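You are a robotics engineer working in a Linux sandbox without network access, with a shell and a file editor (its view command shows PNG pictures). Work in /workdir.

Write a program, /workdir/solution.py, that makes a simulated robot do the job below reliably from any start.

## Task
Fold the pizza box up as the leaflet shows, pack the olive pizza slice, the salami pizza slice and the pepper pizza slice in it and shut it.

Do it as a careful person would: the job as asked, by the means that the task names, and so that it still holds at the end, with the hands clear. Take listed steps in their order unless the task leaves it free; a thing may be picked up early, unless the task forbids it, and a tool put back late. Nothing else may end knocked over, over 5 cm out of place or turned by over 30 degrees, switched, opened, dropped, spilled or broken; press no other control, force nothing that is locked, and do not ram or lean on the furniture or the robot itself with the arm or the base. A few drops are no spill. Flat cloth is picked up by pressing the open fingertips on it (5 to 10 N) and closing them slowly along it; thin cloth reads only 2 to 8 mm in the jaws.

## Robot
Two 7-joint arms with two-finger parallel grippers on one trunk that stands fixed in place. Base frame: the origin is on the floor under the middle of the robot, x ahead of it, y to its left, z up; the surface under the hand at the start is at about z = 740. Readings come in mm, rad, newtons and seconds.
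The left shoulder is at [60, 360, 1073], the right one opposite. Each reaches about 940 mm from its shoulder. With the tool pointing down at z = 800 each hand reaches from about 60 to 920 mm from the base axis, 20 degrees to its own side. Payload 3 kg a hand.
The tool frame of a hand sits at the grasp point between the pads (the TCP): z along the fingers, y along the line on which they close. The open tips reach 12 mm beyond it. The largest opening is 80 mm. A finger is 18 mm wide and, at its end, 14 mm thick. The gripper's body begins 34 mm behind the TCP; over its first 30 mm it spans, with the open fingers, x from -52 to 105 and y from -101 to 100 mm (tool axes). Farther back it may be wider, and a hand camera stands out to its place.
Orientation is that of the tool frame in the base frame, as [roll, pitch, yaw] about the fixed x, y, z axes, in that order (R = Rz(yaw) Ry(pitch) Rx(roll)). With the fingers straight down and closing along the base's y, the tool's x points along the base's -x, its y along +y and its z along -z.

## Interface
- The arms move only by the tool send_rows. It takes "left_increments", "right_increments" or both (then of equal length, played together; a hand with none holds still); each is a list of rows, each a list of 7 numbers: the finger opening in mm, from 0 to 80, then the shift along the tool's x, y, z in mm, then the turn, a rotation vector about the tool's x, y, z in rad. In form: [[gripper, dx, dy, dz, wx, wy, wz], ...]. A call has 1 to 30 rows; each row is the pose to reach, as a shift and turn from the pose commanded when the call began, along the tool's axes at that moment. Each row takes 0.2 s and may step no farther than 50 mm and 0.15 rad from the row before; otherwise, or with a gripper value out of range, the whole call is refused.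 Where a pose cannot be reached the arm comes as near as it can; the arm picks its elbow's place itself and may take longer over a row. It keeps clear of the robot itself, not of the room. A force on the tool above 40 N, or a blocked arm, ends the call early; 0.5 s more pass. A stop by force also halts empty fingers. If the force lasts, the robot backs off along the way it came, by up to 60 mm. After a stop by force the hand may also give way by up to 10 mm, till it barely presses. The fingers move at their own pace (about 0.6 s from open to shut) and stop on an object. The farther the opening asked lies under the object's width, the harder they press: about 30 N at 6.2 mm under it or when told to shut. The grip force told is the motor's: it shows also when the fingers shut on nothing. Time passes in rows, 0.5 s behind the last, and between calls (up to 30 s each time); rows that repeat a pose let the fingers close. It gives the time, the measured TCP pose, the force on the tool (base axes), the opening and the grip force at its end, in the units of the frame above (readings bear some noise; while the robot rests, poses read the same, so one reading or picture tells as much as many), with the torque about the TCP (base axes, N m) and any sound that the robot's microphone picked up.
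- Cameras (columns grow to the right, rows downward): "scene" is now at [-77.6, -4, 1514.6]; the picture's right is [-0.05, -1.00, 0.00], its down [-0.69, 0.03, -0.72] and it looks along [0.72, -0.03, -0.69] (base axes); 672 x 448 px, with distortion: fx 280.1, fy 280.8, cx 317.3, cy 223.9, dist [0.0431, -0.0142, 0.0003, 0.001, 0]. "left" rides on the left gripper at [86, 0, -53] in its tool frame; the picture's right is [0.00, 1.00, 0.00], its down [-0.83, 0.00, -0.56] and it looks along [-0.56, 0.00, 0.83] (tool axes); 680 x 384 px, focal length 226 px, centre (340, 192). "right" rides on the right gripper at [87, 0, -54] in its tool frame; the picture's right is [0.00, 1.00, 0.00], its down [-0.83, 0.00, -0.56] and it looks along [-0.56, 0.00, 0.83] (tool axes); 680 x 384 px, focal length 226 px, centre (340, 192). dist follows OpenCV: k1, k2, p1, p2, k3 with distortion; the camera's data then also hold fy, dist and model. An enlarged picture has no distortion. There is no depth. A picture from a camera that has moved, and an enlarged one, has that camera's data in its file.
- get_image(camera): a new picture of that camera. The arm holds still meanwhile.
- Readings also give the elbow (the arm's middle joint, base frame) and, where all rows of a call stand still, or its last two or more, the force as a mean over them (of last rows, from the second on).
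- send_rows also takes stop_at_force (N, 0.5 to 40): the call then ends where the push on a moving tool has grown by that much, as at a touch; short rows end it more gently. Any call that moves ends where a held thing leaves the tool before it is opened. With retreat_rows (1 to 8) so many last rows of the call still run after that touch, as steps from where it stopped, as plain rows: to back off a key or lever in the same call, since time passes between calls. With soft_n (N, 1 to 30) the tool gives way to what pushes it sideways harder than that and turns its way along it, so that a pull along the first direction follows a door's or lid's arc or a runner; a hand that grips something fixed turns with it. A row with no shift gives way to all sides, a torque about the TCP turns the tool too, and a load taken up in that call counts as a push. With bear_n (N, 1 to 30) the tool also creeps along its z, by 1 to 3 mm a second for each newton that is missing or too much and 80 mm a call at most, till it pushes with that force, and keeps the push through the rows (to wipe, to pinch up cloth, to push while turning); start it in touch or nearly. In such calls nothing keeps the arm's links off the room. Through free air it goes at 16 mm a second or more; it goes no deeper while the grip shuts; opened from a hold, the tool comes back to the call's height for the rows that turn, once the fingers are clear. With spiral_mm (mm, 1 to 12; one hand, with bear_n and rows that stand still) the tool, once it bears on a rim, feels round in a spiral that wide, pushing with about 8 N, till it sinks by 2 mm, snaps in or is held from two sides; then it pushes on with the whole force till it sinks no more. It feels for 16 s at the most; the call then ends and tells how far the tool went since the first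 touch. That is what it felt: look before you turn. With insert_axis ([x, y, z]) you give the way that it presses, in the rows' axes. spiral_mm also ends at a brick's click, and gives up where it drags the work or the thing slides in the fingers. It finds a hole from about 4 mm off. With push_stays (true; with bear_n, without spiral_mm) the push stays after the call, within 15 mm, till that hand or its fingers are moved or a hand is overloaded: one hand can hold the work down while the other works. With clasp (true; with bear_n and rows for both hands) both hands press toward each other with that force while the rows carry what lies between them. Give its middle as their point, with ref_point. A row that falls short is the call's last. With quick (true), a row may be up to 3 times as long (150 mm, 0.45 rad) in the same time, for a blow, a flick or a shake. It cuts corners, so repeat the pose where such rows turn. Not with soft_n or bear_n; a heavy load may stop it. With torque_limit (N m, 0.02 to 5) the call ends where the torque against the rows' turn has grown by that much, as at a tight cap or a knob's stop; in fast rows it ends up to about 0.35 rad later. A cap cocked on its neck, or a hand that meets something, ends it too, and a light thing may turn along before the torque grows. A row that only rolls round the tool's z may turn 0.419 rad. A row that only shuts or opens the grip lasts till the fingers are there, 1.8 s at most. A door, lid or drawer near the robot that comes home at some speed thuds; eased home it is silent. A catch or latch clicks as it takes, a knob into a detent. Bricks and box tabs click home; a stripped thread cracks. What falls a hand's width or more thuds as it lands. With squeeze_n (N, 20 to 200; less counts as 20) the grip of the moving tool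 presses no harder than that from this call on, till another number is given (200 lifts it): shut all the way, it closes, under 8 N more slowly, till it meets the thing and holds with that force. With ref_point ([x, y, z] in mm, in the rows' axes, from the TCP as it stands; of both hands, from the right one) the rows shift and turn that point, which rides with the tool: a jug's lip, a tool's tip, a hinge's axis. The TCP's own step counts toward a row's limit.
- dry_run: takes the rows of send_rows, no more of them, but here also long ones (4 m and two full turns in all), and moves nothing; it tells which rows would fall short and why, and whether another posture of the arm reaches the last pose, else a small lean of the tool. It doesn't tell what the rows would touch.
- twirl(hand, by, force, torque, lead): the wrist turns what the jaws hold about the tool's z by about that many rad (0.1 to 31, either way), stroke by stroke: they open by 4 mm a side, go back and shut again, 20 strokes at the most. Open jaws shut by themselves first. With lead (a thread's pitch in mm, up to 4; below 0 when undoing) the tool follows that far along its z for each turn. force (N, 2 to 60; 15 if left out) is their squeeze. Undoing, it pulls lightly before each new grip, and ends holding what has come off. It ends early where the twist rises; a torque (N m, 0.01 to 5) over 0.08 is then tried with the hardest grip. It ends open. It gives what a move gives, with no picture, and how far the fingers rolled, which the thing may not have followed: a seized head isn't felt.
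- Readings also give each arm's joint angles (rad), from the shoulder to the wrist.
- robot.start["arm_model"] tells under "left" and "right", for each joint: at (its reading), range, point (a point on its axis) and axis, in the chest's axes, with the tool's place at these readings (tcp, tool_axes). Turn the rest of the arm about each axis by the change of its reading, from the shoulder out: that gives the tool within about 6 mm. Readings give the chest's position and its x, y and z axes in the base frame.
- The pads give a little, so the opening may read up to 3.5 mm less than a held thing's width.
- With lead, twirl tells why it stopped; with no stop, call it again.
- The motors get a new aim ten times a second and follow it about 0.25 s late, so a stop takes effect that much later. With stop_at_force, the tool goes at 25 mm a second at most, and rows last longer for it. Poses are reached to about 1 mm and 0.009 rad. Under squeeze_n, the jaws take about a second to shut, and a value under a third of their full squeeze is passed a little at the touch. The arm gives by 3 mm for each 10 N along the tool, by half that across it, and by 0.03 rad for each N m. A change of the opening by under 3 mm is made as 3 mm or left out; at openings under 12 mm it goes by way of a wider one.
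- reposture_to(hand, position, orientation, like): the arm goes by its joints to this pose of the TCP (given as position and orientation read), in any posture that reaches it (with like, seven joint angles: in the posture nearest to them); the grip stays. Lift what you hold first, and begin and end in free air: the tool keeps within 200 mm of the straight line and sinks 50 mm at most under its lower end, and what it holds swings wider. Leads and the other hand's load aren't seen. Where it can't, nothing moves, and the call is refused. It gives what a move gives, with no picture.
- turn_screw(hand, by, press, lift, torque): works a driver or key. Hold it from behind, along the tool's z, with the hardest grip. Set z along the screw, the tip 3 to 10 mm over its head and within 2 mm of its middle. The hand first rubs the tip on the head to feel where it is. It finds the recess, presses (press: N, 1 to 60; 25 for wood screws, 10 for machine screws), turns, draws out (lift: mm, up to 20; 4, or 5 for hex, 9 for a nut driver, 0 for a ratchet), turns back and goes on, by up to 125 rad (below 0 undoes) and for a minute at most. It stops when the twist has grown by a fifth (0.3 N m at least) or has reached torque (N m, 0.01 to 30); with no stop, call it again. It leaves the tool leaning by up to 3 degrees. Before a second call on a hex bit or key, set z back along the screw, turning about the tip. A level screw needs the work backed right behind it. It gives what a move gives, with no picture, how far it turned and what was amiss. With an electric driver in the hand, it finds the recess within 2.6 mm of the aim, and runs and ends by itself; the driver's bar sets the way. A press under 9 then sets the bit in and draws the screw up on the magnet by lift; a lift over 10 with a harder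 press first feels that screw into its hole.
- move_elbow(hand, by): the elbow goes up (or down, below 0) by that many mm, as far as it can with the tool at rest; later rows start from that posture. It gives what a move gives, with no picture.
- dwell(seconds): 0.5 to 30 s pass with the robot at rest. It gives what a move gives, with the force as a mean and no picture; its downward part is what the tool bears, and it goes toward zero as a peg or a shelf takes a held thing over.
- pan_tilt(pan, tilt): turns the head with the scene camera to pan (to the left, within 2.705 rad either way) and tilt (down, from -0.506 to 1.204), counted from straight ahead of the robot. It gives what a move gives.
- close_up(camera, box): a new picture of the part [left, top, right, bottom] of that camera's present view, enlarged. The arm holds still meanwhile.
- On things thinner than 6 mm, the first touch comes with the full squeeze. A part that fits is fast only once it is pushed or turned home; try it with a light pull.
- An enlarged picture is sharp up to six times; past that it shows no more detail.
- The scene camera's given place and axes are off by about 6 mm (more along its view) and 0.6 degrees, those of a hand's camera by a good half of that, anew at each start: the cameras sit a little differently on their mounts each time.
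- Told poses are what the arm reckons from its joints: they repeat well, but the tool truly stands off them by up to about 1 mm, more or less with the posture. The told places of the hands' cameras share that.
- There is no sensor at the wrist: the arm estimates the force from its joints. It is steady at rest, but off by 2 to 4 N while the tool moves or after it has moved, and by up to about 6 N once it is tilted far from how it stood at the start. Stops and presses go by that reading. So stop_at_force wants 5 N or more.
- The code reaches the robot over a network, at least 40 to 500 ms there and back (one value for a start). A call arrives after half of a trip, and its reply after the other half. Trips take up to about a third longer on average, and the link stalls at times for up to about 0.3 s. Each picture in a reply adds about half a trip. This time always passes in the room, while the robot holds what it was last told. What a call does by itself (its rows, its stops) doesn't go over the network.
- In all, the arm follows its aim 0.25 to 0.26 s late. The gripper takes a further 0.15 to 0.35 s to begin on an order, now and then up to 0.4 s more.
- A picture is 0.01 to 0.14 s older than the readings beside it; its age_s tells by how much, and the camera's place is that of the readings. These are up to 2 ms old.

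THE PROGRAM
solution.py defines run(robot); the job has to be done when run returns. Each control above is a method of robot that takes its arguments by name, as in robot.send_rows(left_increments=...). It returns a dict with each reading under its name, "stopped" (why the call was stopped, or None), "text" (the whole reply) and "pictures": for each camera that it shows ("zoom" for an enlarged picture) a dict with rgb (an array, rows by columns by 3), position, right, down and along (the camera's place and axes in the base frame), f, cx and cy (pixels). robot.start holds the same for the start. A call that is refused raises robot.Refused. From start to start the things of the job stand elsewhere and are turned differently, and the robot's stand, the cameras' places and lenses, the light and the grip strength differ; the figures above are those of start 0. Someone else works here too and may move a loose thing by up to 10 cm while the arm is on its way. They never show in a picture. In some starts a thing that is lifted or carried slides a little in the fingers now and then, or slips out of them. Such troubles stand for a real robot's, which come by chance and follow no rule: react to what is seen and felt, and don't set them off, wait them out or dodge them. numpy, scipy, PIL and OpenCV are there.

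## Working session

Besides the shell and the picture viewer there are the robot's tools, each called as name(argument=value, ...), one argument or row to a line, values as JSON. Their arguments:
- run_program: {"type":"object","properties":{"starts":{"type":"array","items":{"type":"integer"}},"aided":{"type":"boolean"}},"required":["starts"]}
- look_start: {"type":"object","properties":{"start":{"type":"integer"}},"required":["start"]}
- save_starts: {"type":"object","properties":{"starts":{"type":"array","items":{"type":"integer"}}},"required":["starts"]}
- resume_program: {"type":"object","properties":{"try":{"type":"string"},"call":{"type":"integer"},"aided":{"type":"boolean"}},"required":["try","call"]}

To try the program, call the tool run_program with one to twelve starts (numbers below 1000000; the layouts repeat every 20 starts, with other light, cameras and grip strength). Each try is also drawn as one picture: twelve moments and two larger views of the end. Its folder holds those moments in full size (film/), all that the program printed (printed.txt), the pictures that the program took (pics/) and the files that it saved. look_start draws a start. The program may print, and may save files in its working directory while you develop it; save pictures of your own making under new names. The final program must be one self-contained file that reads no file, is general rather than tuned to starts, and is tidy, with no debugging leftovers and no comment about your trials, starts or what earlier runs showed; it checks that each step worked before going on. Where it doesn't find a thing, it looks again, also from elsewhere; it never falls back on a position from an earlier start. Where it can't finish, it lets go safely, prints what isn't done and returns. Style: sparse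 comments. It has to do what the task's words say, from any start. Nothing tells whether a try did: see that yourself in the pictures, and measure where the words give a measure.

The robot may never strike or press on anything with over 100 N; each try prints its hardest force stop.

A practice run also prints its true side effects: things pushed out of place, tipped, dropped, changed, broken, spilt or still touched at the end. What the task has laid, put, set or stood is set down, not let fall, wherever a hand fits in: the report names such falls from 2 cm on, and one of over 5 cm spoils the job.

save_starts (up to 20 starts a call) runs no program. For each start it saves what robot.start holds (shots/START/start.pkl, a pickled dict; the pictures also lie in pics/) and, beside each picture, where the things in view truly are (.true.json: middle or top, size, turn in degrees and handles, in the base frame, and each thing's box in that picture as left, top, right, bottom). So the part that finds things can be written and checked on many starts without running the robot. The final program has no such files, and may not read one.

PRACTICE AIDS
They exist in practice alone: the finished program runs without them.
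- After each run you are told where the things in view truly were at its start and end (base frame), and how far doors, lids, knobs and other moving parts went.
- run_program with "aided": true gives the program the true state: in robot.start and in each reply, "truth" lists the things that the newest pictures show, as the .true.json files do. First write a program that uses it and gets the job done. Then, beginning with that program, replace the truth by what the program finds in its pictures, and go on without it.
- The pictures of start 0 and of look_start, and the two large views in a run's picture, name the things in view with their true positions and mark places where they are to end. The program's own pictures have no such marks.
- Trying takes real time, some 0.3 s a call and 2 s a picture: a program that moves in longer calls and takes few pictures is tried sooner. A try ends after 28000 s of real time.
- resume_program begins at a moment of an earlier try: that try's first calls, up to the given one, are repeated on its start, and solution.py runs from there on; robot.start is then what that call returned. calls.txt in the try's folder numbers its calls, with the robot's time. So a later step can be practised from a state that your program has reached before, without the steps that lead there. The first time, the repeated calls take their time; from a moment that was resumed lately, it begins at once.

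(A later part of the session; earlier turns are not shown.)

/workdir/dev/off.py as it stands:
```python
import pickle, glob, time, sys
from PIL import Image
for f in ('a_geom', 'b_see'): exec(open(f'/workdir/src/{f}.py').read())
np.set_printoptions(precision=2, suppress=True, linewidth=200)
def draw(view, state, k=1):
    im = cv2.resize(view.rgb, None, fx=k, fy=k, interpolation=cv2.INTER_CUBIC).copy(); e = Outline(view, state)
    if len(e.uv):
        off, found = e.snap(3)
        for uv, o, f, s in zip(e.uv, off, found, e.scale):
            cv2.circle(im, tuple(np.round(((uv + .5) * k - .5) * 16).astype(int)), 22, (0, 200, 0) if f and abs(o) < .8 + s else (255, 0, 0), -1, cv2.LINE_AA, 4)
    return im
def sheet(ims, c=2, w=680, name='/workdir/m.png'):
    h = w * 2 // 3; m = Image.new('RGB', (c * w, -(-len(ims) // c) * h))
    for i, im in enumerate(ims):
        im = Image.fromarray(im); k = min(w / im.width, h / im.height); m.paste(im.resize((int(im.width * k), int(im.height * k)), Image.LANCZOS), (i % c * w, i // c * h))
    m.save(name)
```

```bash
cd /workdir && cat src/c_arms.py src/d_job.py
```

```text
# ---------------------------------------------------------------- moving

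class Arms:
    """Plays paths of waypoints (position, axes, opening); None keeps that part as it is."""

    PARK = {'left': (480, 330, 1060), 'right': (480, -420, 1060)}

    def __init__(self, robot):
        self.robot, self.reading, self.clicks = robot, robot.start, 0
        self.aim = {hand: (*self.pose(hand), min(self.gap(hand), 80)) for hand in HANDS}

    def pose(self, hand):
        return (vec(*self.reading[hand + '_position']),
                Rotation.from_euler('xyz', self.reading[hand + '_orientation']).as_matrix())

    def gap(self, hand):
        return max(self.reading[hand + '_finger_gap'], 0)

    def force(self, hand):
        return vec(*self.reading[hand + '_ft_force'])

    def capsules(self, camera):
        """The arms as (end, end, radius), less what is behind that camera."""
        out = []
        for hand in HANDS:
            (p, R), gap = self.pose(hand), self.gap(hand) / 2
            parts = [((0, k * (gap + 7), 4), (0, k * (gap + 13), -34), 16) for k in (-1, 1)]
            if hand != camera:
                parts += [((0, -75, -65), (0, 75, -65), 38), ((-30, 0, -65), (95, 0, -62), 26),
                          ((0, 0, -110), (0, 0, -260), 62)]
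                model, joints = self.robot.start['arm_model'][hand], []
                Q, t = np.eye(3), vec(*self.reading['chest position'])
                for point, axis, a, b in zip(*map(model.get, ('point', 'axis', 'at')), self.reading[hand + '_joint angles']):
                    joints.append(Q @ point + t)
                    Q = Q @ rot(axis, np.degrees(b - a))
                    t = joints[-1] - Q @ point
                out += [(joints[3], joints[5], 105), (joints[5], joints[6], 70)]
            out += [(p + R @ a, p + R @ b, radius) for a, b, radius in parts]
        return out

    def lifted(self, hand, by, gap=None):
        return self.aim[hand][0] + by * EZ, None, gap

    def drawn_back(self, hand, by, gap=None):
        p, R, _ = self.aim[hand]
        return p - by * R[:, 2], None, gap

    def fill(self, paths, step, turn):
        """Waypoints in small steps, the hands keeping pace with each other."""
        now = {hand: self.aim[hand] for hand in paths}
        poses = []
        for i in range(max(map(len, paths.values()))):
            goal = {h: [a if b is None else b for a, b in zip(now[h], path[min(i, len(path) - 1)])]
                    for h, path in paths.items()}
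            shift = {h: goal[h][0] - now[h][0] for h in paths}
            swing = {h: Rotation.from_matrix(now[h][1].T @ goal[h][1]).as_rotvec() for h in paths}
            n = int(np.ceil(max(1, *[max(np.linalg.norm(shift[h]) / step, np.degrees(np.linalg.norm(swing[h])) / turn)
                                     for h in paths]) - 1e-4))
            poses += [{h: (now[h][0] + k * shift[h], now[h][1] @ cv2.Rodrigues(k * swing[h])[0], goal[h][2])
                       for h in paths} for k in np.arange(1, n + 1) / n]
            now = poses[-1]
        return poses

    def rows(self, poses):
        return {hand + '_increments': [
            [float(gap), *((p - self.aim[hand][0]) @ self.aim[hand][1]).tolist(),
             *Rotation.from_matrix(self.aim[hand][1].T @ R).as_rotvec().tolist()]
            for p, R, gap in (pose[hand] for pose in poses)] for hand in poses[0]}

    def go(self, left=None, right=None, step=40, turn=8, may_stop=False, **options):
        """Returns True when the path was played to its end; a stop is a failure unless may_stop."""
        paths = {hand: path for hand, path in zip(HANDS, (left, right)) if path}
        poses = self.fill(paths, step, turn)
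        while poses:
            part, poses = poses[:30], poses[30:]
            self.reading = self.robot.send_rows(**self.rows(part), **options)
            self.clicks += str(self.reading.get('heard')).count('click')
            stop = self.reading['stopped']
            row = int(re.search(r'row (\d+)|$', stop).group(1) or 1) if stop else len(part)
            self.aim.update(part[min(row, len(part)) - 1])
            short = [h for h in paths if h + ' hand out of reach' in self.reading['text']]
            miss = max([np.linalg.norm(self.pose(h)[0] - self.aim[h][0]) for h in short], default=0)
            for hand in paths if stop else short if miss > 1.5 else ():
                self.aim[hand] = (*self.pose(hand), self.aim[hand][2])
            if stop and 'left the tool' in stop:
                rest = part[row:] + poses or part[-1:]
                poses = self.fill({h: [pose[h] for pose in rest] for h in paths}, step, turn)
            elif stop and may_stop:
                return False
            elif stop or miss > 5:
                raise Failed(stop or 'a pose is out of reach')
        return True

    def move(self, hand, path, **options):
        return self.go(**{hand: path}, **options)

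    def park(self, *hands):
        for hand in hands:
            p = vec(*self.PARK[hand])
            self.reading = self.robot.reposture_to(hand=hand, position=p.tolist(), orientation=[np.pi, 0, np.pi],
                                                   like=[0, 0, 0, 2.2, 0, 1.0, 0])
            self.aim[hand] = p, DOWN, self.aim[hand][2]


# ---------------------------------------------------------------- the job

NEAR, FAR = ('side', -1), ('side', 1)


def springback(fold):
    """Where a fresh crease comes to rest after that fold."""
    return float(np.interp(fold, (0, 43, 70, 92, 108, 120, 144, 162, 172), (0, 19, 34, 46, 53, 62, 78, 88, 96)))


def jaws(gap, rows=3):
    return [(None, None, gap)] * rows


class Workplace:
    """What is known of the box, and the ways to look at it and to hold it."""

    def __init__(self, robot):
        self.robot, self.arms = robot, Arms(robot)
        self.mounts = {camera: np.zeros(6) for camera in ('scene', *HANDS)}
        self.state = {'x': 690, 'y': -90, 'yaw': 0, **dict.fromkeys(NAMES[1:], 0.)}
        self.wide = self.edge = self.holder = None
        self.tray_side = 75

    def view(self, camera, around=None):
        """A new picture; with `around`, a close-up from the head that takes in those points."""
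        if around is None:
            picture = self.robot.get_image(camera=camera)['pictures'][camera]
        else:
            uv = np.clip(self.wide.project(around), 0, vec(*self.wide.light.shape[::-1]))
            box = [int(v) for v in (*uv.min(0), *uv.max(0))]
            picture = self.robot.close_up(camera=camera, box=box)['pictures']['zoom']
        return View(picture, self.mounts[camera], self.arms.capsules(camera))

    def close_up(self, margin=25):
        corners = np.vstack([PANELS[name][1] @ R.T + t for name, (R, t) in stand(self.state).items()])
        return self.view('scene', np.vstack([corners + margin * d for d in (EX, -EX, EY, -EY)]))

    def look(self, doubts=None, cameras=()):
        """Measures where the box is and how its panels stand; returns how far it is from where it was."""
        doubt = {**dict.fromkeys(NAMES[1:], 1.5), 'back': 3, **(doubts or {})}
        before = self.state
        for far in (False, True):
            views = [self.close_up(130 if far else 25), *map(self.view, HANDS if far else cameras)]
            state = search_pose(views[0], before, 126, 30, 6) if far else before
            for _ in range(2):
                state = search_pose(views[0], state, 12, 4, 2)
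                for name in sorted(doubt, key=NAMES.index):
                    if doubt[name] >= 3:
                        state = search_angle(views, {**state, name: before[name]}, name, 2.5 * doubt[name])
            state, self.spread = refine(views, state, state, {'x': 5, 'y': 5, 'yaw': 2, **doubt})
            self.share, count = agreement(views, state)
            if self.share > .6 and count > 40:
                self.state = state
                return np.linalg.norm([k * (state[name] - before[name]) for name, k in zip(POSE, (1, 1, 3))])
        raise Failed('the box is not seen as it should be')

    def point(self, *p):
        R, t = stand(self.state)['base']
        return R @ p + t

    def way(self, *d):
        return rot(EZ, self.state['yaw']) @ d

    def at(self, point, R, gap=None, tip=(0, 0, 0), panel='base', angles=None):
        """The waypoint that puts the tool's point `tip` on a point of a panel, given as on the flat blank."""
        Q, t = stand({**self.state, **(angles or {})})[panel]
        return Q @ (point - R @ tip) + t, Q @ R, gap

    def astride(self, name, along, camera):
        """Waypoints with the fingers over a panel's free edge, by crease angle, opening and distance from the crease."""
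        p, d = CREASES[name]
        return lambda angle, gap, r, lift=0, angles=None: self.at(
            p + along + r * d + lift * EZ, frame(-d, camera), gap, panel=name, angles={name: angle, **(angles or {})})

    def wall(self, hand):
        return self.astride(NEAR, 75 * EY, EY) if hand == 'left' else self.astride(NEAR, -70 * EY, -EY)

    def pinch(self, hand, waypoint):
        self.arms.move(hand, [waypoint] * 2 + jaws(0), step=12)
        if not 1.2 < self.arms.gap(hand) < 5:
            raise Failed('the card is not between the fingers')

    def hold(self, hand, angle=None):
        """Takes the near side wall with that hand and stands it at the angle."""
        wall = self.wall(hand)
        if self.holder != hand:
            self.let_go()
            if self.state['yaw'] < -45:
                self.arms.move(hand, [(wall(90, 40, 200)[0], frame(-EZ, EY), 40)])
            for _ in range(4):
                self.arms.move(hand, [wall(max(self.state[NEAR], 65), 40, 130)])
                if self.look({NEAR: 4}) < 12:
                    break
            self.arms.move(hand, [wall(self.state[NEAR], 40, 80)])
            self.pinch(hand, wall(self.state[NEAR], 40, 39))
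            self.holder, self.wall_rest = hand, self.state[NEAR]
        if angle:
            self.arms.move(hand, [wall(a, 0, 39) for a in arc(self.state[NEAR], angle)], step=15)
            self.state[NEAR] = angle

    def let_go(self):
        hand, self.holder = self.holder, None
        if hand:
            wall, angle = self.wall(hand), self.wall_rest
            self.arms.move(hand, [wall(a, 0, 39) for a in arc(self.state[NEAR], angle)] + jaws(36)
                           + [wall(angle, 36, 75), wall(max(angle, 70), 36, 150)], step=20)
            self.state[NEAR] = angle
            self.arms.park(hand)

    def place(self, *stations, hands=('left',)):
        """Slides the held box by way of stations (x, y, yaw)."""
        R, t = stand(self.state)['base']
        held = {h: ((self.arms.aim[h][0] - t) @ R, R.T @ self.arms.aim[h][1]) for h in hands}
        paths = {hand: [] for hand in hands}
        for station in stations:
            start = vec(*map(self.state.get, POSE))
            for k in arc(0, 1, 8 / max(abs(station[2] - start[2]), 8)):
                self.state.update(zip(POSE, start + k * (station - start)))
                for hand, (p, Q) in held.items():
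                    paths[hand].append(self.at(p + EZ, Q))
        if self.state['back'] < 5:
            self.state.update(back=2 * sin(self.state['yaw']), lid=0)
        self.arms.go(**{h: paths[h] + [self.at(*held[h])] for h in hands}, step=20, turn=4.5)

    def bring(self, x, y, yaw):
        """Has the box stand at that place, moved there by the left hand."""
        for _ in range(3):
            s = self.state
            if np.hypot(s['x'] - x, s['y'] - y) < 12 and abs(s['yaw'] - yaw) < 4:
                return
            self.hold('left')
            s = self.state
            room = min(s['y'], self.tray_side - 250)
            self.place(*[(min(s['x'], x + 40), room, s['yaw'])] * int(abs(s['yaw'] - yaw) > 30 and s['y'] > room + 10), (x, y, yaw))
            self.look()
        raise Failed('the box does not follow the hand')


class Job(Workplace):

    def survey(self):
        """Finds the flat blank and the table's edge, and the cameras' mount errors with them."""
        for pan in (0, -.15, .15, 0):
            self.robot.pan_tilt(pan=pan, tilt=.78)
            self.arms.park(*HANDS)
            for mount in self.mounts.values():
                mount[:] = 0
            self.wide = self.view('scene')
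            self.state = search_pose(self.wide, {**self.state, 'x': 690, 'y': -90, 'yaw': 0}, 208, 42, 8)
            views = [self.close_up()]
            middle = self.point(0, -90, 220)
            for dx, dy, camera in ((-60, 260, (-.3, 1, 0)), (-110, 170, (-1, 0, 0))):
                self.arms.go(**{hand: [(middle + (dx, k * dy, 0), frame(-EZ, vec(*camera) * (1, k, 1)), 80)]
                                for hand, k in zip(HANDS, (1, -1))})
                views += map(self.view, HANDS)
            self.arms.park(*HANDS)
            loose = {'x': 20, 'y': 20, 'yaw': 5}
            guesses = [search_pose(view, self.state, 33, 5, 3) for view in views]
            guesses = [refine([view], guess, guess, loose)[0] for view, guess in zip(views, guesses)]
            state = {**self.state, **{k: np.median([guess[k] for guess in guesses[1:]]) for k in POSE}}
            self.mounts['scene'][:3] = vec(*[state[k] - guesses[0][k] for k in 'xy'], 0) @ views[0].told
            mounts = [(self.mounts['scene'], (6, 6, 9, .6, .6, .6))]
            mounts += [(self.mounts[hand], (3, 3, 5, .4, .4, .4)) for hand in HANDS]
            self.state, _ = refine(views, state, state, loose, mounts, (10, 8, 6, 4, 3, 2, 2, 2))
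            if min(agreement([view], self.state)[0] for view in views) > .7:
                strip = self.view('scene', vec(*[(x, y, TABLE) for x in (420, 620) for y in (-420, 260)]))
                self.edge = table_edge(views[1:] + [strip] * 2, self.state)
                return
        raise Failed('the flat blank is not found')

    def drag_to_edge(self):
        """Draws the blank with the fingertips until its near side juts out over the table's edge."""
        lean, tip, gain = rot(EY, -20) @ DOWN, (9, 0, 12), 1.6
        for _ in range(10):
            before = self.point(-101.5, 75, 0)
            shift = vec(self.edge + 11, np.clip(before[1], -90, 40), TABLE) - before
            if -9 < shift[0] < 30 and abs(shift[1]) < 40:
                return
            stroke = gain * shift * min(1, 150 / np.linalg.norm(gain * shift))
            spot = vec(0, -80, 0) - stroke @ rot(EZ, self.state['yaw']) / 4
            self.arms.go(right=[self.at(spot + 90 * EZ, lean, 80, tip)])
            if self.look() > 12:
                continue
            self.arms.go(right=[self.at(spot + 14 * EZ, lean, 80, tip)])
            p, R, _ = self.at(spot - EZ, lean, 80, tip)
            self.arms.go(right=[(p, R, 80)] * 2, step=5)
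            self.arms.go(right=[(p + stroke, R, 80)] * 3, step=12)
            self.arms.go(right=[self.arms.lifted('right', 20), self.arms.lifted('right', 130)], step=20)
            self.state['x'] += .55 * stroke[0]
            self.state['y'] += .55 * stroke[1]
            self.look()
            gain = np.clip(.95 * (stroke @ stroke) / max((self.point(-101.5, 75, 0) - before) @ stroke, 1), 1, 2.5)
        raise Failed('the blank does not come to the edge')

    def fold(self, hand, over, name, start, top, r, stay=None):
        """Bends the pinched panel to `top` and leads it back to where it rests, or to `stay`."""
        stay = stay or springback(top)
        self.arms.move(hand, [over(a, 0, r) for a in [*arc(start, top, 6), top, *arc(top, stay, 6)]], step=25)
        self.state[name] = stay

    def fold_near_side(self):
        wall = self.wall('left')
        for _ in range(4):
            if self.state[NEAR] > 45:
                return
            self.drag_to_edge()
            self.arms.park('right')
            self.arms.go(left=[wall(90, 70, 200), wall(60, 70, 130)])
            if self.look() < 8:
                self.arms.go(left=[wall(30, 70, 80)])
                self.pinch('left', wall(30, 70, 40))
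                self.holder, self.wall_rest = 'left', springback(123)
                self.fold('left', wall, NEAR, 30, 123, 40, stay=70)
                self.look({NEAR: 4})
        raise Failed('the near side does not fold')

    def lid_out(self):
        self.bring(min(self.edge + 100, 630), -170, -90)

    def lengthwise(self):
        self.bring(min(self.edge + 130, 660), min(self.tray_side - 265, -170), 0)

    def fold_far_side(self):
        """Pinched by its back ear, which juts out; then pressed over so that it stays nearly upright."""
        self.hold('left', 70)
        self.lid_out()
        if self.state[FAR] < 45:
            over = self.astride(FAR, -135 * EY, -EY)
            self.arms.go(right=[over(60, 70, 200), over(30, 70, 100)])
            self.pinch('right', over(30, 70, 40))
            self.fold('right', over, FAR, 30, 124, 40)
            self.arms.go(right=jaws(40) + [over(62, 40, 100)])
            self.arms.go(right=[self.arms.lifted('right', 60)])
            self.look({FAR: 8, ('ear', 1, -1): 6})

        def press(a):
            d, n = vec(cos(a), 0, sin(a)), vec(sin(a), 0, -cos(a))
            k = ramp(a, 85, 110)
            p = vec(101.5, 50, HALF) + (1 - k) * (50 * d + (4, 0, -11)) + k * 42 * d + HALF * n
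            return self.at(p, frame(-EZ, -EY), 80, (0, 54, 12))

        for top in (171, 174, 177):
            start = self.state[FAR] - 17
            p, R, _ = press(start)
            self.arms.go(right=[(p + 70 * EZ, R, 80), (p, R, 80)], step=25)
            self.arms.go(right=[press(a) for a in [*arc(start, top), top, *arc(top, 70)]], step=8)
            self.arms.go(right=[self.arms.lifted('right', 100)])
            self.state[FAR] = 80
            self.look({FAR: 6, ('ear', 1, -1): 6, ('ear', 1, 1): 6})
            if self.state[FAR] > 75:
                return
        raise Failed('the far side does not stay up')

    def fold_ear(self, hand, s, e, camera):
        """Pinches an ear from above and bends it into the box."""
        ear, side = ('ear', s, e), ('side', s)
        rest, R = self.state[side], frame(-s * EX, camera * e * EY)

        def over(lean, angle, gap, height=44):
            return self.at(vec(s * (101.5 + height), e * 145.5, HALF), R, gap, panel=ear, angles={ear: angle, side: lean})

        for _ in range(3):
            start, lean = self.state[ear], max(rest, 85)
            if start > 64:
                return
            self.arms.move(hand, [over(lean, start, 40, 110), over(rest, start, 40, 80)])
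            self.pinch(hand, over(rest, start, 40))
            self.arms.move(hand, [over(lean, a, 0) for a in [start, *arc(start, 146), 146, *arc(146, 75)]]
                           + [over(rest, 75, 0)] + jaws(30) + [over(rest, 75, 30, 130)])
            self.state[ear] = 75
            self.look({ear: 8, side: 3}, [hand])
        raise Failed('an ear does not stay in')

    def fold_front_ears(self):
        if self.state['ear', 1, 1] < 64:
            self.hold('left')
            self.lid_out()
            self.fold_ear('right', 1, 1, -1)
            self.arms.park('right')
        self.lengthwise()
        self.hold('right', 88)
        self.fold_ear('left', -1, 1, -1)

    def raise_front(self):
        """The right hand tips the box so that a left finger gets under the front, which it then lifts."""
        def shovel(angle):
            lean = rot(EX, -min(35, 90 - angle))
            edge = vec(-55 + 50 * ramp(angle, 25, 60), 106.5 + 107.5 * cos(angle), HALF + 107.5 * sin(angle))
            return self.at(edge + lean @ (0, HALF, -15), lean @ DOWN, 80, (0, 40, 12))

        for _ in range(3):
            if self.state['front'] > 22:
                return
            self.hold('right', 88)
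            held = self.arms.aim['right'][0]
            tipped = [(held + self.way(203 - 203 * cos(a), 0, 203 * sin(a)), None, 0) for a in arc(0, 18, 3)]
            p, R, _ = shovel(13)
            self.arms.go(left=[(p + self.way(0, 40, 110), R, 80), (p + self.way(0, 40, 60), R, 80)])
            self.arms.go(right=tipped)
            self.arms.go(left=[(p + self.way(0, 40, 0), R, 80), (p, R, 80)], step=12)
            self.arms.go(right=tipped[::-1] + [(held, None, 0)])
            self.arms.go(left=[shovel(a) for a in [*arc(13, 88, 5), *arc(88, 30, 10)]])
            self.arms.go(left=[self.arms.lifted('left', 0), (self.arms.aim['left'][0] + self.way(0, 45, 0), None, 80),
                               self.at(vec(-10, 230, 150), DOWN, 70)], step=20)
            self.state['front'] = 37
            self.look({'front': 16, 'top': 3, ('ear', 1, 1): 5, ('ear', -1, 1): 5, FAR: 3}, ['left'])
        raise Failed('the front wall does not come up')

    def roll_front(self):
        """One finger rolls the inner wall over the ears, the other backs the front wall; then the tabs are pressed home."""
        def push(angle):
            return self.at(vec(0, 108 + 100 * cos(angle), HALF + 100 * sin(angle)), DOWN, 70, (0, -49, 12))

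        def roll(angle, out=0., gap=70, back=None):
            top, r = min(.85 * angle, 84), 43 if angle < 90 else 29
            p = vec(0, 106.5 + out, 52.5) + rot(EX, top) @ (0, 0, 7) + rot(EX, angle) @ (0, HALF, r)
            gap = gap if back is None else back - p[1]
            return self.at(p, DOWN, gap, (0, -gap / 2 - 14 * (angle < 90), 12))

        self.hold('right', 88)
        p, R, _ = self.at(vec(0, 230, 38), DOWN, 70, (0, -49, 12))
        self.arms.go(left=[(p + 70 * EZ, R, 70), (p, R, 70)], step=25)
        self.arms.go(left=[push(a) for a in arc(25, 90)] + [roll(a) for a in arc(0, 98)], step=10)
        self.probe('98')
        self.arms.go(left=[roll(98, 8)] * 2, step=3)
        self.probe('pull8')
        self.arms.go(left=[roll(98, 15)] * 2, step=3)
        self.probe('pull15')
        self.arms.go(left=[roll(a, 15 - 5 * ramp(a, 100, 115)) for a in arc(98, 115, 5)], step=5)
        self.probe('115')
        self.arms.go(left=[roll(a, 10 - 6 * ramp(a, 115, 125)) for a in arc(115, 125, 5)], step=5)
        self.probe('125')
        self.arms.go(left=[roll(125, 3.5, g) for g in (62, 54, 46, 40)]
                     + [roll(a, 3 - 3 * ramp(a, 130, 155), back=109.5) for a in arc(125, 156, 5)], step=5)
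        self.probe('156')
        self.arms.go(left=[self.at(vec(0, 109 - g / 2, z), DOWN, g, (0, 0, 12)) for g, z in ((27, 20), (27, 12), (24, 14))], step=4)
        self.probe('low')
        self.arms.go(left=[self.at(vec(0, 108.5 - g / 2, 14), DOWN, g, (0, 0, 12)) for g in (20, 16, 12)]
                     + [self.at(vec(0, 103, 14), DOWN, 0, (0, 0, 12))] * 4, squeeze_n=200)
        self.probe('shut')
        squeezed = self.arms.gap('left')
        self.arms.go(left=jaws(40) + [self.arms.lifted('left', 70)] + jaws(0))
        if squeezed > 12:
            raise Failed('the inner wall does not come round')
        self.state.update(front=90, top=81, inner=98)
        for x in (0, -50, 50):
            self.arms.go(left=[self.at(vec(x, 100, 64), DOWN, 0, (0, 0, 12))], step=15)
            self.arms.go(left=[self.at(vec(x, 100, 48.5), DOWN, 0, (0, 0, 12))] * 3, step=4, may_stop=True)
            self.probe('press')
            self.arms.go(left=[self.arms.lifted('left', 25)], step=15)
            if self.arms.clicks >= 2:
                break
        self.arms.go(left=[self.at(vec(-40, 170, 150), DOWN, 40)])
        self.state.update({FAR: 89, ('ear', 1, 1): 90, ('ear', -1, 1): 90})
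        self.look({}, ['left'])
        if self.arms.clicks < 2:
            raise Failed('the tabs do not click home')
        self.wall_rest = 89

    def fold_back_ears(self):
        """Each ear is bent in, then squeezed against its side so that it rests square."""
        self.lengthwise()
        self.hold('left', 90)
        for s in (-1, 1):
            self.fold_ear('right', s, -1, s)
        for s in (1, -1):
            def tuck(y, gap, clear=1.5, z=20):
                return self.at(vec(s * (103 + clear - gap / 2), y, z), frame(-EZ, -EY), gap, (0, 0, 12))

            ear = 'ear', s, -1
            for _ in range(3):
                self.arms.go(right=[tuck(-135, 42, 4, 110), tuck(-135, 42, 4, 65)])
                self.arms.go(right=[tuck(-135, 42, 4), tuck(-120, 42, 3), tuck(-90, 41), tuck(-84, 37), tuck(-78, 33),
                                    tuck(-74, 29, 1), tuck(-70, 25, .5), tuck(-68, 21, 0), *[tuck(-68, 17, 0)] * 3], step=8)
                self.probe('tuck')
                self.arms.go(right=[tuck(-74, 29), tuck(-84, 37), tuck(-90, 42, 3), tuck(-125, 42, 4),
                                    tuck(-125, 42, 4, 130)], step=12)
                self.state[ear] = 87
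                self.look({ear: 6}, ['right'])
                if self.state[ear] > 83:
                    break
            else:
                raise Failed('a back ear does not rest square')
        self.arms.park('right')

    def raise_lid(self):
        """Lifts lid and back wall upright by the flap, then bends the flap."""
        over = self.astride('flap', 0 * EX, -EX)

        def lifted(back, angle=15):
            return over(angle, 0, 30, angles={'back': back, 'lid': 0})

        self.hold('left', 90)
        self.bring(self.edge + 140, -110, -32)
        start = self.state['back'] + self.state['lid']
        self.arms.go(right=[over(50, 70, 200), over(15, 70, 100)])
        self.pinch('right', over(15, 70, 30))
        self.arms.go(right=[lifted(a) for a in [*arc(start, 88, 5), 88]], step=25)
        self.probe('up')
        self.arms.go(right=[lifted(a) for a in arc(88, 26, 5)], step=25)
        self.state.update(back=26, lid=0)
        self.place((self.state['x'], self.state['y'], -12), hands=HANDS)
        self.fold('right', over, 'flap', 15, 120, 30)
        self.arms.go(right=jaws(50) + [over(62, 50, 80), over(30, 48, 110, -10)])
        self.state['back'] = 22
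        self.look({'back': 5, 'lid': 3, 'flap': 8}, ['right'])

    def fold_flap(self):
        """Lays the flap flat on the lid between the jaws, so that it rests just past square."""
        over = self.astride('flap', 0 * EX, -EX)

        def crimp(*steps):
            return [over(0, gap, r, upper - gap / 2) for r, gap, upper in steps]

        for _ in range(3):
            if self.state['flap'] > 89:
                self.arms.park('right')
                return
            self.arms.go(right=crimp((75, 48, 22), (45, 48, 22)), step=15)
            self.arms.go(right=crimp((30, 48, 22), (6, 48, 22), (-1, 46, 22), (-6, 37, 21), (-8, 25, 19), (-9, 17, 15),
                                     (-10, 12, 10), *[(-10, 0, 2)] * 3), step=6)
            self.probe('crimp')
            self.arms.go(right=crimp((-10, 20, 18), (-6, 30, 27), (2, 36, 28), (14, 40, 26), (90, 48, 30)), step=10)
            self.state['flap'] = 94
            self.look({'back': 4, 'lid': 3, 'flap': 14}, ['right'])
        raise Failed('the flap does not stay folded')

    def fold_wings(self):
        """Each hand pinches a wing; one holds the box while the other folds."""
        self.bring(max(self.edge + 124, 660), -62, -90)
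        self.let_go()
        overs = {hand: self.astride(('wing', s), -18 * EY, -EY) for hand, s in zip(HANDS, (-1, 1))}
        for _ in range(4):
            self.arms.go(**{hand: [over(50, 70, 150), over(20, 70, 100)] for hand, over in overs.items()})
            if self.look() < 10:
                break
        self.arms.go(**{hand: [over(20, 70, 32)] * 2 + jaws(0) for hand, over in overs.items()}, step=12)
        if not all(1.2 < self.arms.gap(hand) < 5 for hand in HANDS):
            raise Failed('a wing is not between the fingers')
        for hand, s in (('right', 1), ('left', -1)):
            self.fold(hand, overs[hand], ('wing', s), 20, 108, 32)
        self.arms.go(**{hand: jaws(42) + [over(56, 42, 110)] for hand, over in overs.items()})
        self.arms.park('right', 'left')
        self.look({('wing', 1): 8, ('wing', -1): 8, 'lid': 3})
        if min(self.state['wing', s] for s in (-1, 1)) < 40:
            raise Failed('a wing does not stay up')
```

```bash
cd /workdir && cat dev/hooks.py dev/build.py dev/rl.py dev/mont.py; tail -5 solution.py
```

```text
# ---- dev hooks
import pickle, time, traceback
from PIL import Image
np.set_printoptions(precision=1, suppress=True, linewidth=220)
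TN = {'front': 'front wall', 'top': 'wall top', 'inner': 'inner wall', 'back': 'back wall', 'lid': 'lid', 'flap': 'lid flap'}
for s_, n_ in ((-1, 'right'), (1, 'left')):
    TN['side', s_] = n_ + ' side'; TN['wing', s_] = n_ + ' lid wing'; TN['ear', s_, 1] = n_ + ' front ear'; TN['ear', s_, -1] = n_ + ' back ear'
def ab(k): return k if isinstance(k, str) else k[0][0] + ('n' if k[1] < 0 else 'f') + ('' if len(k) < 3 else 'F' if k[2] > 0 else 'B')
class Spy:
    def __init__(s, robot): s.r = robot; s.start = robot.start; s.Refused = robot.Refused; s.T = {}; s.n = 0; s.log = open('log.txt', 'w'); s.k = 0
    def __getattr__(s, name):
        def f(**kw):
            r = getattr(s.r, name)(**kw); s.n += 1
            for t in r.get('truth') or []: s.T[t['name'].replace('pizza box ', '')] = t
            if name == 'send_rows':
                s.say('  mv', [(h[0], len(kw[h + '_increments']), vec(*r[h + '_position']), vec(*r[h + '_ft_force']), r[h + '_finger_gap']) for h in HANDS if h + '_increments' in kw], r['time_s'])
            if r.get('stopped'): s.say('   stop:', r['stopped'][:90], loud='left the tool' not in r['stopped'])
            for line in r.get('text', '').split('\n'):
                if 'out of reach' in line or line.startswith('heard'): s.say('   !', line.replace('out of reach, approached as far as the arm can', 'OOR')[:170], loud=True)
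            return r
        return f
    def say(s, *a, loud=False):
        t = ' '.join(map(str, a)).replace('array', ''); s.log.write(f'[{s.n}] {t}\n'); s.log.flush()
        if loud: print(t)
_view, _look = Workplace.view, Workplace.look
def view(self, camera, around=None):
    v = _view(self, camera, around); self.robot.__dict__.setdefault('views', []).append((camera, v)); return v
def look(self, doubts=None, cameras=(), **kw):
    R = self.robot; R.T = {}; R.views = []; before = dict(self.state); t0 = time.process_time(); err = None
    try: out = _look(self, doubts, cameras, **kw)
    except Failed as e: err = e
    R.k += 1; s = self.state; T = R.T
    pickle.dump(dict(views=[(c, {**v.picture, 'rgb': cv2.imencode('.png', v.rgb)[1]}, v.mount.copy(), v.blockers) for c, v in R.views], before=before, after=dict(s), doubts=doubts, truth=T, holder=self.holder, kw=kw), open(f'look{R.k:03d}.pkl', 'wb'))
    t = T.get('pizza box'); d = f"d=({s['x'] - t['centre'][0]:.1f},{s['y'] - t['centre'][1]:.1f},{(s['yaw'] - t['yaw']) % 360 - 180:.1f}) tilt={t.get('tilt')}" if t else ''
    ang = ' '.join(f"{ab(k)}={s[k]:.0f}" + (f"/{T[TN[k]]['now']:.0f}" if TN[k] in T else '') for k in NAMES[1:] if abs(s[k]) > 3 or abs(T.get(TN[k], {}).get('now', 0)) > 3)
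    bad = err or any(TN[k] in T and abs(T[TN[k]]['now'] - s[k]) > (4 if k in ('back', 'lid') else 8) for k in NAMES[1:])
    R.say(f"L{R.k} {sys._getframe(1).f_code.co_name} ({s['x']:.0f},{s['y']:.0f},{s['yaw']:.0f}) {d} ok={self.share:.2f} n={len(R.views)} {ang} {time.process_time() - t0:.1f}s", 'LOST' if err else '', loud=LOUD > 1 or (LOUD and bad))
    if err: raise err
    return out
import sys
def probe(self, tag, cams=None):
    R = self.robot
    if not PROBE: return
    R.T = {}; st = sys._getframe(1).f_code.co_name; R.p = R.__dict__.get('p', 0) + 1
    if not any(p in (st, tag) for p in PROBE): return
    for c in cams or (['left'] if 'front' in st else ['right', 'scene']):
        v = self.close_up() if c == 'scene' else self.view(c); Image.fromarray(v.rgb).save(f'p{R.p}{c[0]}.png')
    T = R.T; Q, t = stand(self.state)['base']; b = T.get('pizza box')
    R.say(f'  P{R.p} {tag}', f"box{(vec(*b['centre']) - t) @ Q}" if b else '', ' '.join(f"{ab(k)}={T[TN[k]]['now']:.0f}" for k in NAMES[1:] if abs(T.get(TN[k], {}).get('now', 0)) > 3),
          *[f"|{h[0]}{(self.arms.pose(h)[0] + 12 * self.arms.pose(h)[1][:, 2] - t) @ Q} F{self.arms.force(h) @ Q} g{self.arms.gap(h)}" for h in HANDS if h != self.holder], loud=True)
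Workplace.probe = probe
Workplace.view, Workplace.look = view, look
def run(robot):
    robot = Spy(robot); job = Job(robot)
    if RESUME:
        d = pickle.load(open(RESUME, 'rb')); aim = d.pop('aim'); wide = d.pop('wide'); job.__dict__.update(d); job.wide = View(wide, job.mounts['scene'])
        job.arms.aim = aim
    for name in STAGES:
        try:
            if DIRECT: getattr(job, name)()
            else: attempt(job, getattr(job, name))
        except Exception as e:
            print('ABORT', name, repr(e), [(f.name, f.lineno) for f in traceback.extract_tb(e.__traceback__)][1:], job.arms.reading['left_joint angles'], job.arms.reading['right_joint angles'])
            if job.wide: Image.fromarray(job.close_up().rgb).save('abort.png')
            return
        job.arms.reading = robot.dwell(seconds=.5)
        pickle.dump({**{k: v for k, v in job.__dict__.items() if k not in ('robot', 'arms', 'wide')}, 'aim': job.arms.aim, 'wide': job.wide.picture}, open(f'ck_{name}.pkl', 'wb'))
        robot.say(f'== {name} t={job.arms.reading["time_s"]:.0f} n={robot.n}' + (f' edge={job.edge}' if name == 'survey' else ''), loud=LOUD > 1 or name == STAGES[-1])
# usage: build.py "stage stage" [loud] [run stage]   |   build.py final
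import os, sys, glob, py_compile
core = ''.join(open(f).read() for f in sorted(glob.glob('/workdir/src/*.py')))
if sys.argv[1] != 'final':
    a = sys.argv[1:]; res = None
    ALL = 'survey fold_near_side fold_far_side fold_front_ears raise_front roll_front fold_back_ears raise_lid fold_flap fold_wings pack shut'.split()
    st = a[0].split()
    direct = not a[0].endswith('+'); a[0] = a[0].rstrip('+')
    if ':' in a[0]: i, j = a[0].split(':'); st = ALL[ALL.index(i) if i else 0:ALL.index(j) + 1 if j else None]
    if len(a) > 2:
        run = glob.glob(f'/workdir/runs/{a[2]}*')[0]; res = f'{run}/ck_{a[3]}.pkl'
        calls = [l for l in open(run + '/calls.txt') if 'dwell' in l]; print(run, [l.split()[0] for l in calls], [l.split()[2] for l in open(run + '/log.txt') if '] ==' in l])
    core += open('/workdir/dev/hooks.py').read() + f'STAGES = {st}\nLOUD = {a[1] if len(a) > 1 else 2}\nRESUME = {res!r}\nDIRECT = {direct}\nPROBE = {os.environ.get("PROBE", "").split()}\n'
open('/workdir/solution.py', 'w').write(core); py_compile.compile('/workdir/solution.py', doraise=True)
# usage: rl.py run look[,look..] [t]  -> redo looks offline and draw them (t: draw the truth's angles)
import sys, glob
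src = ''.join(open(f).read() for f in sorted(glob.glob('/workdir/src/*.py')))
exec(open('/workdir/dev/off.py').read()); exec(src)
exec(open('/workdir/dev/hooks.py').read().split('class Spy')[0])
np.set_printoptions(precision=1)
def redo(f):
    d = pickle.load(open(f, 'rb')); V = [(c, View({**p, 'rgb': cv2.imdecode(p['rgb'], 1)}, m, b)) for c, p, m, b in d['views']]
    w = Job.__new__(Job); w.state = dict(d['before']); it = iter(V + V * 3); w.holder = d['holder']; used = []
    def nxt(*a, **k): v = next(it)[1]; used.append(v); return v
    w.view = w.close_up = nxt
    cams = []
    for c, _ in V[1:]:
        if c == 'scene': break
        cams.append(c)
    try: w.look(d['doubts'], cams, **d.get('kw', {})); ok = True
    except Failed: ok = False
    s, T = w.state, d['truth']; t = T.get('pizza box')
    e = vec(s['x'] - t['centre'][0], s['y'] - t['centre'][1], (s['yaw'] - t['yaw']) % 360 - 180) if t else None
    return d, w, ok, e, used[-1 - len(cams):], {k: (s[k], T[TN[k]]['now']) for k in NAMES[1:] if TN[k] in T}
if __name__ == '__main__':
    run = sorted(glob.glob('/workdir/runs/*'))[-1] if sys.argv[1] == '-' else glob.glob(f'/workdir/runs/{sys.argv[1]}*')[0]; ims = []
    for k in sys.argv[2].split(','):
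        d, w, ok, e, views, ang = redo(f'{run}/look{int(k):03d}.pkl')
        print(k, ok, e, round(w.share, 2), ' '.join(f'{ab(k)}={a:.0f}/{b:.0f}' for k, (a, b) in ang.items() if max(abs(a), abs(b)) > 3))
        s = dict(w.state)
        if 't' in sys.argv[3:]:
            s.update({k: b for k, (a, b) in ang.items()})
            if e is not None: s.update(x=s['x'] - e[0], y=s['y'] - e[1], yaw=s['yaw'] - e[2])
        ims += [v.rgb if 'r' in sys.argv[3:] else draw(v, s, 2) for v in views]
    sheet(ims, min(len(ims), 2), 760)
import sys, glob
from PIL import Image
run = sorted(glob.glob('/workdir/runs/*'))[-1] if sys.argv[1] == '-' else glob.glob('/workdir/runs/' + sys.argv[1] + '*')[0]
ims = [Image.open(f'{run}/{n}.png').convert('RGB') for n in sys.argv[2:]]
c = 1 if len(ims) == 1 else 2 if len(ims) <= 4 else 3
w = {1: 900, 2: 600, 3: 448}[c]; h = w * 2 // 3
m = Image.new('RGB', (c * w, -(-len(ims) // c) * h))
for i, im in enumerate(ims):
    k = min(w / im.width, h / im.height); m.paste(im.resize((int(im.width * k), int(im.height * k)), Image.LANCZOS), (i % c * w, i // c * h))
m.save('/workdir/m.png')
STAGES = ['roll_front', 'fold_back_ears', 'raise_lid', 'fold_flap', 'fold_wings']
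LOUD = 1
RESUME = '/workdir/runs/051_start0/ck_raise_front.pkl'
DIRECT = True
PROBE = ['roll_front', 'tuck', 'up', 'crimp']
```

resume_program(
  try="051_start0",
  call=82,
  aided=true,
)

```text
start 0: the program ran to its end; ended at 218 s after 21 calls; force stops 0; side effects: pizza box right side is still touched; picture: runs/052_start0/film.png
truly, at the start (base frame, mm): pizza box middle [697.0, -176.0, 741.0], turned -169.0 degrees; olive pizza slice middle [666.0, 205.0, 753.0], turned -103.0 degrees; pizza box inside top [697.0, -178.0, 743.0], turned -169.0 degrees; salami pizza slice middle [748.0, 191.0, 753.0], turned -100.0 degrees; pepper pizza slice middle [831.0, 177.0, 753.0], turned -97.0 degrees; pizza box right side middle [572.0, -200.0, 741.0], turned to 0.0 degrees (shut 90.0, open 0.0); pizza box right front ear middle [547.0, -70.0, 741.0], turned to -0.0 degrees (shut 90.0, open 0.0); pizza box right back ear middle [596.0, -329.0, 741.0], turned to 0.0 degrees (shut 90.0, open 0.0); pizza tray middle [748.0, 191.0, 745.0], turned -100.0 degrees; pizza box front wall middle [672.0, -46.0, 741.0], turned to -0.0 degrees (shut 90.0, open 0.0); pizza box wall top middle [666.0, -18.0, 741.0], turned to -0.0 degrees (shut 90.0, open 0.0); pizza box inner wall middle [661.0, 10.0, 741.0], turned to 0.0 degrees (shut 90.0, open 0.0); pizza box back wall middle [721.0, -306.0, 741.0], turned to -0.0 degrees (shut 90.0, open 0.0); pizza box right lid wing middle [631.0, -456.0, 741.0], turned to 0.0 degrees (shut 90.0, open 0.0); pizza box left side middle [821.0, -152.0, 741.0], turned to 0.0 degrees (shut 90.0, open 0.0)
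truly, at the end (base frame, mm): pizza box middle [645.0, -192.0, 742.0], turned 179.0 degrees; pizza box inside top [645.0, -194.0, 743.0], turned 179.0 degrees; salami pizza slice middle [748.0, 191.0, 753.0], turned -100.0 degrees; pepper pizza slice middle [831.0, 177.0, 753.0], turned -97.0 degrees; pizza box inner wall middle [648.0, -77.0, 800.0], turned to 44.1 degrees (shut 90.0, open 0.0); pizza box right back ear middle [539.0, -322.0, 768.0], turned to -0.0 degrees (shut 90.0, open 0.0); pizza box wall top middle [648.0, -54.0, 785.0], turned to 55.5 degrees (shut 90.0, open 0.0); pizza box right side middle [542.0, -190.0, 768.0], turned to 87.4 degrees (shut 90.0, open 0.0); pizza box front wall middle [648.0, -69.0, 762.0], turned to 50.3 degrees (shut 90.0, open 0.0); pizza box right front ear middle [574.0, -85.0, 769.0], turned to 85.1 degrees (shut 90.0, open 0.0); pizza box left front ear middle [726.0, -85.0, 772.0], turned to 77.8 degrees (shut 90.0, open 0.0); pizza box back wall middle [642.0, -325.0, 742.0], turned to -0.1 degrees (shut 90.0, open 0.0); pizza box left side middle [752.0, -195.0, 767.0], turned to 78.4 degrees (shut 90.0, open 0.0); pizza box right lid wing middle [522.0, -452.0, 742.0], turned to 0.1 degrees (shut 90.0, open 0.0); pizza box lid middle [639.0, -452.0, 742.0], turned to 0.1 degrees (shut 90.0, open 0.0); pizza box left back ear middle [749.0, -327.0, 766.0], turned to -1.0 degrees (shut 90.0, open 0.0)
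truly, parts that move: pizza box right side turns from 90 (shut) to 0 (open) degrees: 0 at the start, 0 to 89.9 on the way, 87.4 at the end; pizza box right front ear turns from 90 (shut) to 0 (open) degrees: -0 at the start, -0.5 to 98.7 on the way, 85.1 at the end; pizza box right back ear turns from 90 (shut) to 0 (open) degrees: 0 at the start, 0 to 0 on the way, -0 at the end; pizza box front wall turns from 90 (shut) to 0 (open) degrees: -0 at the start, -1 to 90.9 on the way, 50.3 at the end; pizza box wall top turns from 90 (shut) to 0 (open) degrees: -0 at the start, -0 to 96 on the way, 55.5 at the end; pizza box inner wall turns from 90 (shut) to 0 (open) degrees: 0 at the start, 0 to 82.4 on the way, 44.1 at the end; pizza box back wall turns from 90 (shut) to 0 (open) degrees: -0 at the start, -3.5 to 1.6 on the way, -0.1 at the end; pizza box right lid wing turns from 90 (shut) to 0 (open) degrees: 0 at the start, 0 to 0.1 on the way, 0.1 at the end
  P1 98 box[ 1.3 -3.6  2. ] front=91 top=78 inner=12 sn=88 enF=99 sf=87 efF=114 |l[  1.8 105.8  55.1] F[-0.1  3.9  8.5] g69.3
  P2 pull8 box[ 1.3 -0.6  2. ] front=90 top=81 inner=11 sn=88 enF=95 sf=88 efF=106 |l[  0.5 110.6  54.9] F[-1.3 -1.2  6.5] g70.0
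  P3 pull15 box[1.2 0.4 2. ] front=83 top=86 inner=11 sn=88 enF=89 sf=88 efF=97 |l[  0.3 117.1  55.2] F[-2.  -3.5  5.9] g70.4
  P4 115 box[1.2 0.4 2. ] front=87 top=86 inner=15 sn=89 enF=94 sf=90 efF=102 |l[  0.5 113.3  50.7] F[-4.2 -1.8 13.2] g70.4
  P5 125 box[ 0.3 -0.6  2. ] front=90 top=85 inner=20 sn=89 enF=96 sf=92 efF=105 |l[  0.5 110.3  47.8] F[-6.4  2.3 16. ] g69.7
  P6 156 box[-0.8  0.3  2. ] front=90 top=95 inner=50 sn=90 enF=91 sf=90 efF=91 |l[ 1.  96.2 32.3] F[0.2 0.  7.6] g23.9
  P7 low box[-0.7 -0.7  2. ] front=90 top=96 inner=62 sn=90 enF=91 sf=90 efF=90 |l[ 0.7 95.8 16.8] F[-1.8  1.1  5.4] g23.8
  P8 shut box[-0.8  1.3  2. ] front=89 top=83 inner=82 sn=89 enF=90 sf=89 efF=90 |l[  0.7 100.1  16.9] F[-0.4 -3.   5.3] g18.7
ABORT roll_front Failed('the inner wall does not come round') [('roll_front', 830)] [0.826, 0.901, -0.236, 1.333, 0.232, 0.937, 0.515] [-0.429, 0.511, 0.529, 2.375, -0.75, 0.374, -0.801]
```

```bash
cd /workdir && grep -n "^def " dev/st.py && sed -n '/^def pick/,$p' dev/st.py | head -170
```

```text
4:def arc(a0, a1, d=8): return np.linspace(a0, a1, int(np.ceil(abs(a1 - a0) / d)) + 1)[1:]
5:def WW(b, w, g): return b.W(w[0], w[1], g, O)
6:def up(b, h, dz, g=None): return (b.cmd[h][0] + A(0, 0, dz), None, g)
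7:def back(b, h, d, g=None): return (b.cmd[h][0] - d * b.cmd[h][1][:, 2], None, g)
9:def drag(b):
19:def press(b, h, s, y, a0, a1, lean=0, hx=101.5, r=41):
28:def place(b, h, c, yaw=0, lift=0, **kw):
36:def sweep(b, s, y, a, hx=101.5, L=50, r=42, g=80):
42:def sides(b):
54:def over(b):
62:def earpose(b, s, e, a, th, g, cam, r=42, h=44):
67:def ear(b, h, s, e, cam, rest=62, top=142, th0=0):
74:def ears(b):
84:def front(b):
100:def roll(b):
117:def lock(b):
126:def lock2(b):
135:def backears(b):
143:def panel(b, el, h, d0, a, r, g, cam, off=0):
149:def crimp(f):
153:def lidup(b):
163:def tuck(b, s, cam):
171:def tucks(b):
174:def lidf(b, bl, h, d0, a, r, g, cam, off=0):
179:def wing(b, s, bl, a, g, r=32, off=0, y=-275): return lidf(b, bl, (s * 96.7, y), (s, 0, 0), a, r, g, -s, off)
181:def lidup2(b):
191:def wings(b):
207:def flap(b):
221:def shut(b):
251:def slicetest(b):
264:def BL(b): return b.T['back wall']['now'], b.T['lid']['now']
265:def lidflap(b):
283:def place2(b, c, yaw):
291:def wings2(b):
303:def pack(b):
316:def close(b):
335:def home(b):
341:def pack3(b):
348:def sliptest(b):
362:def rel(b):
```

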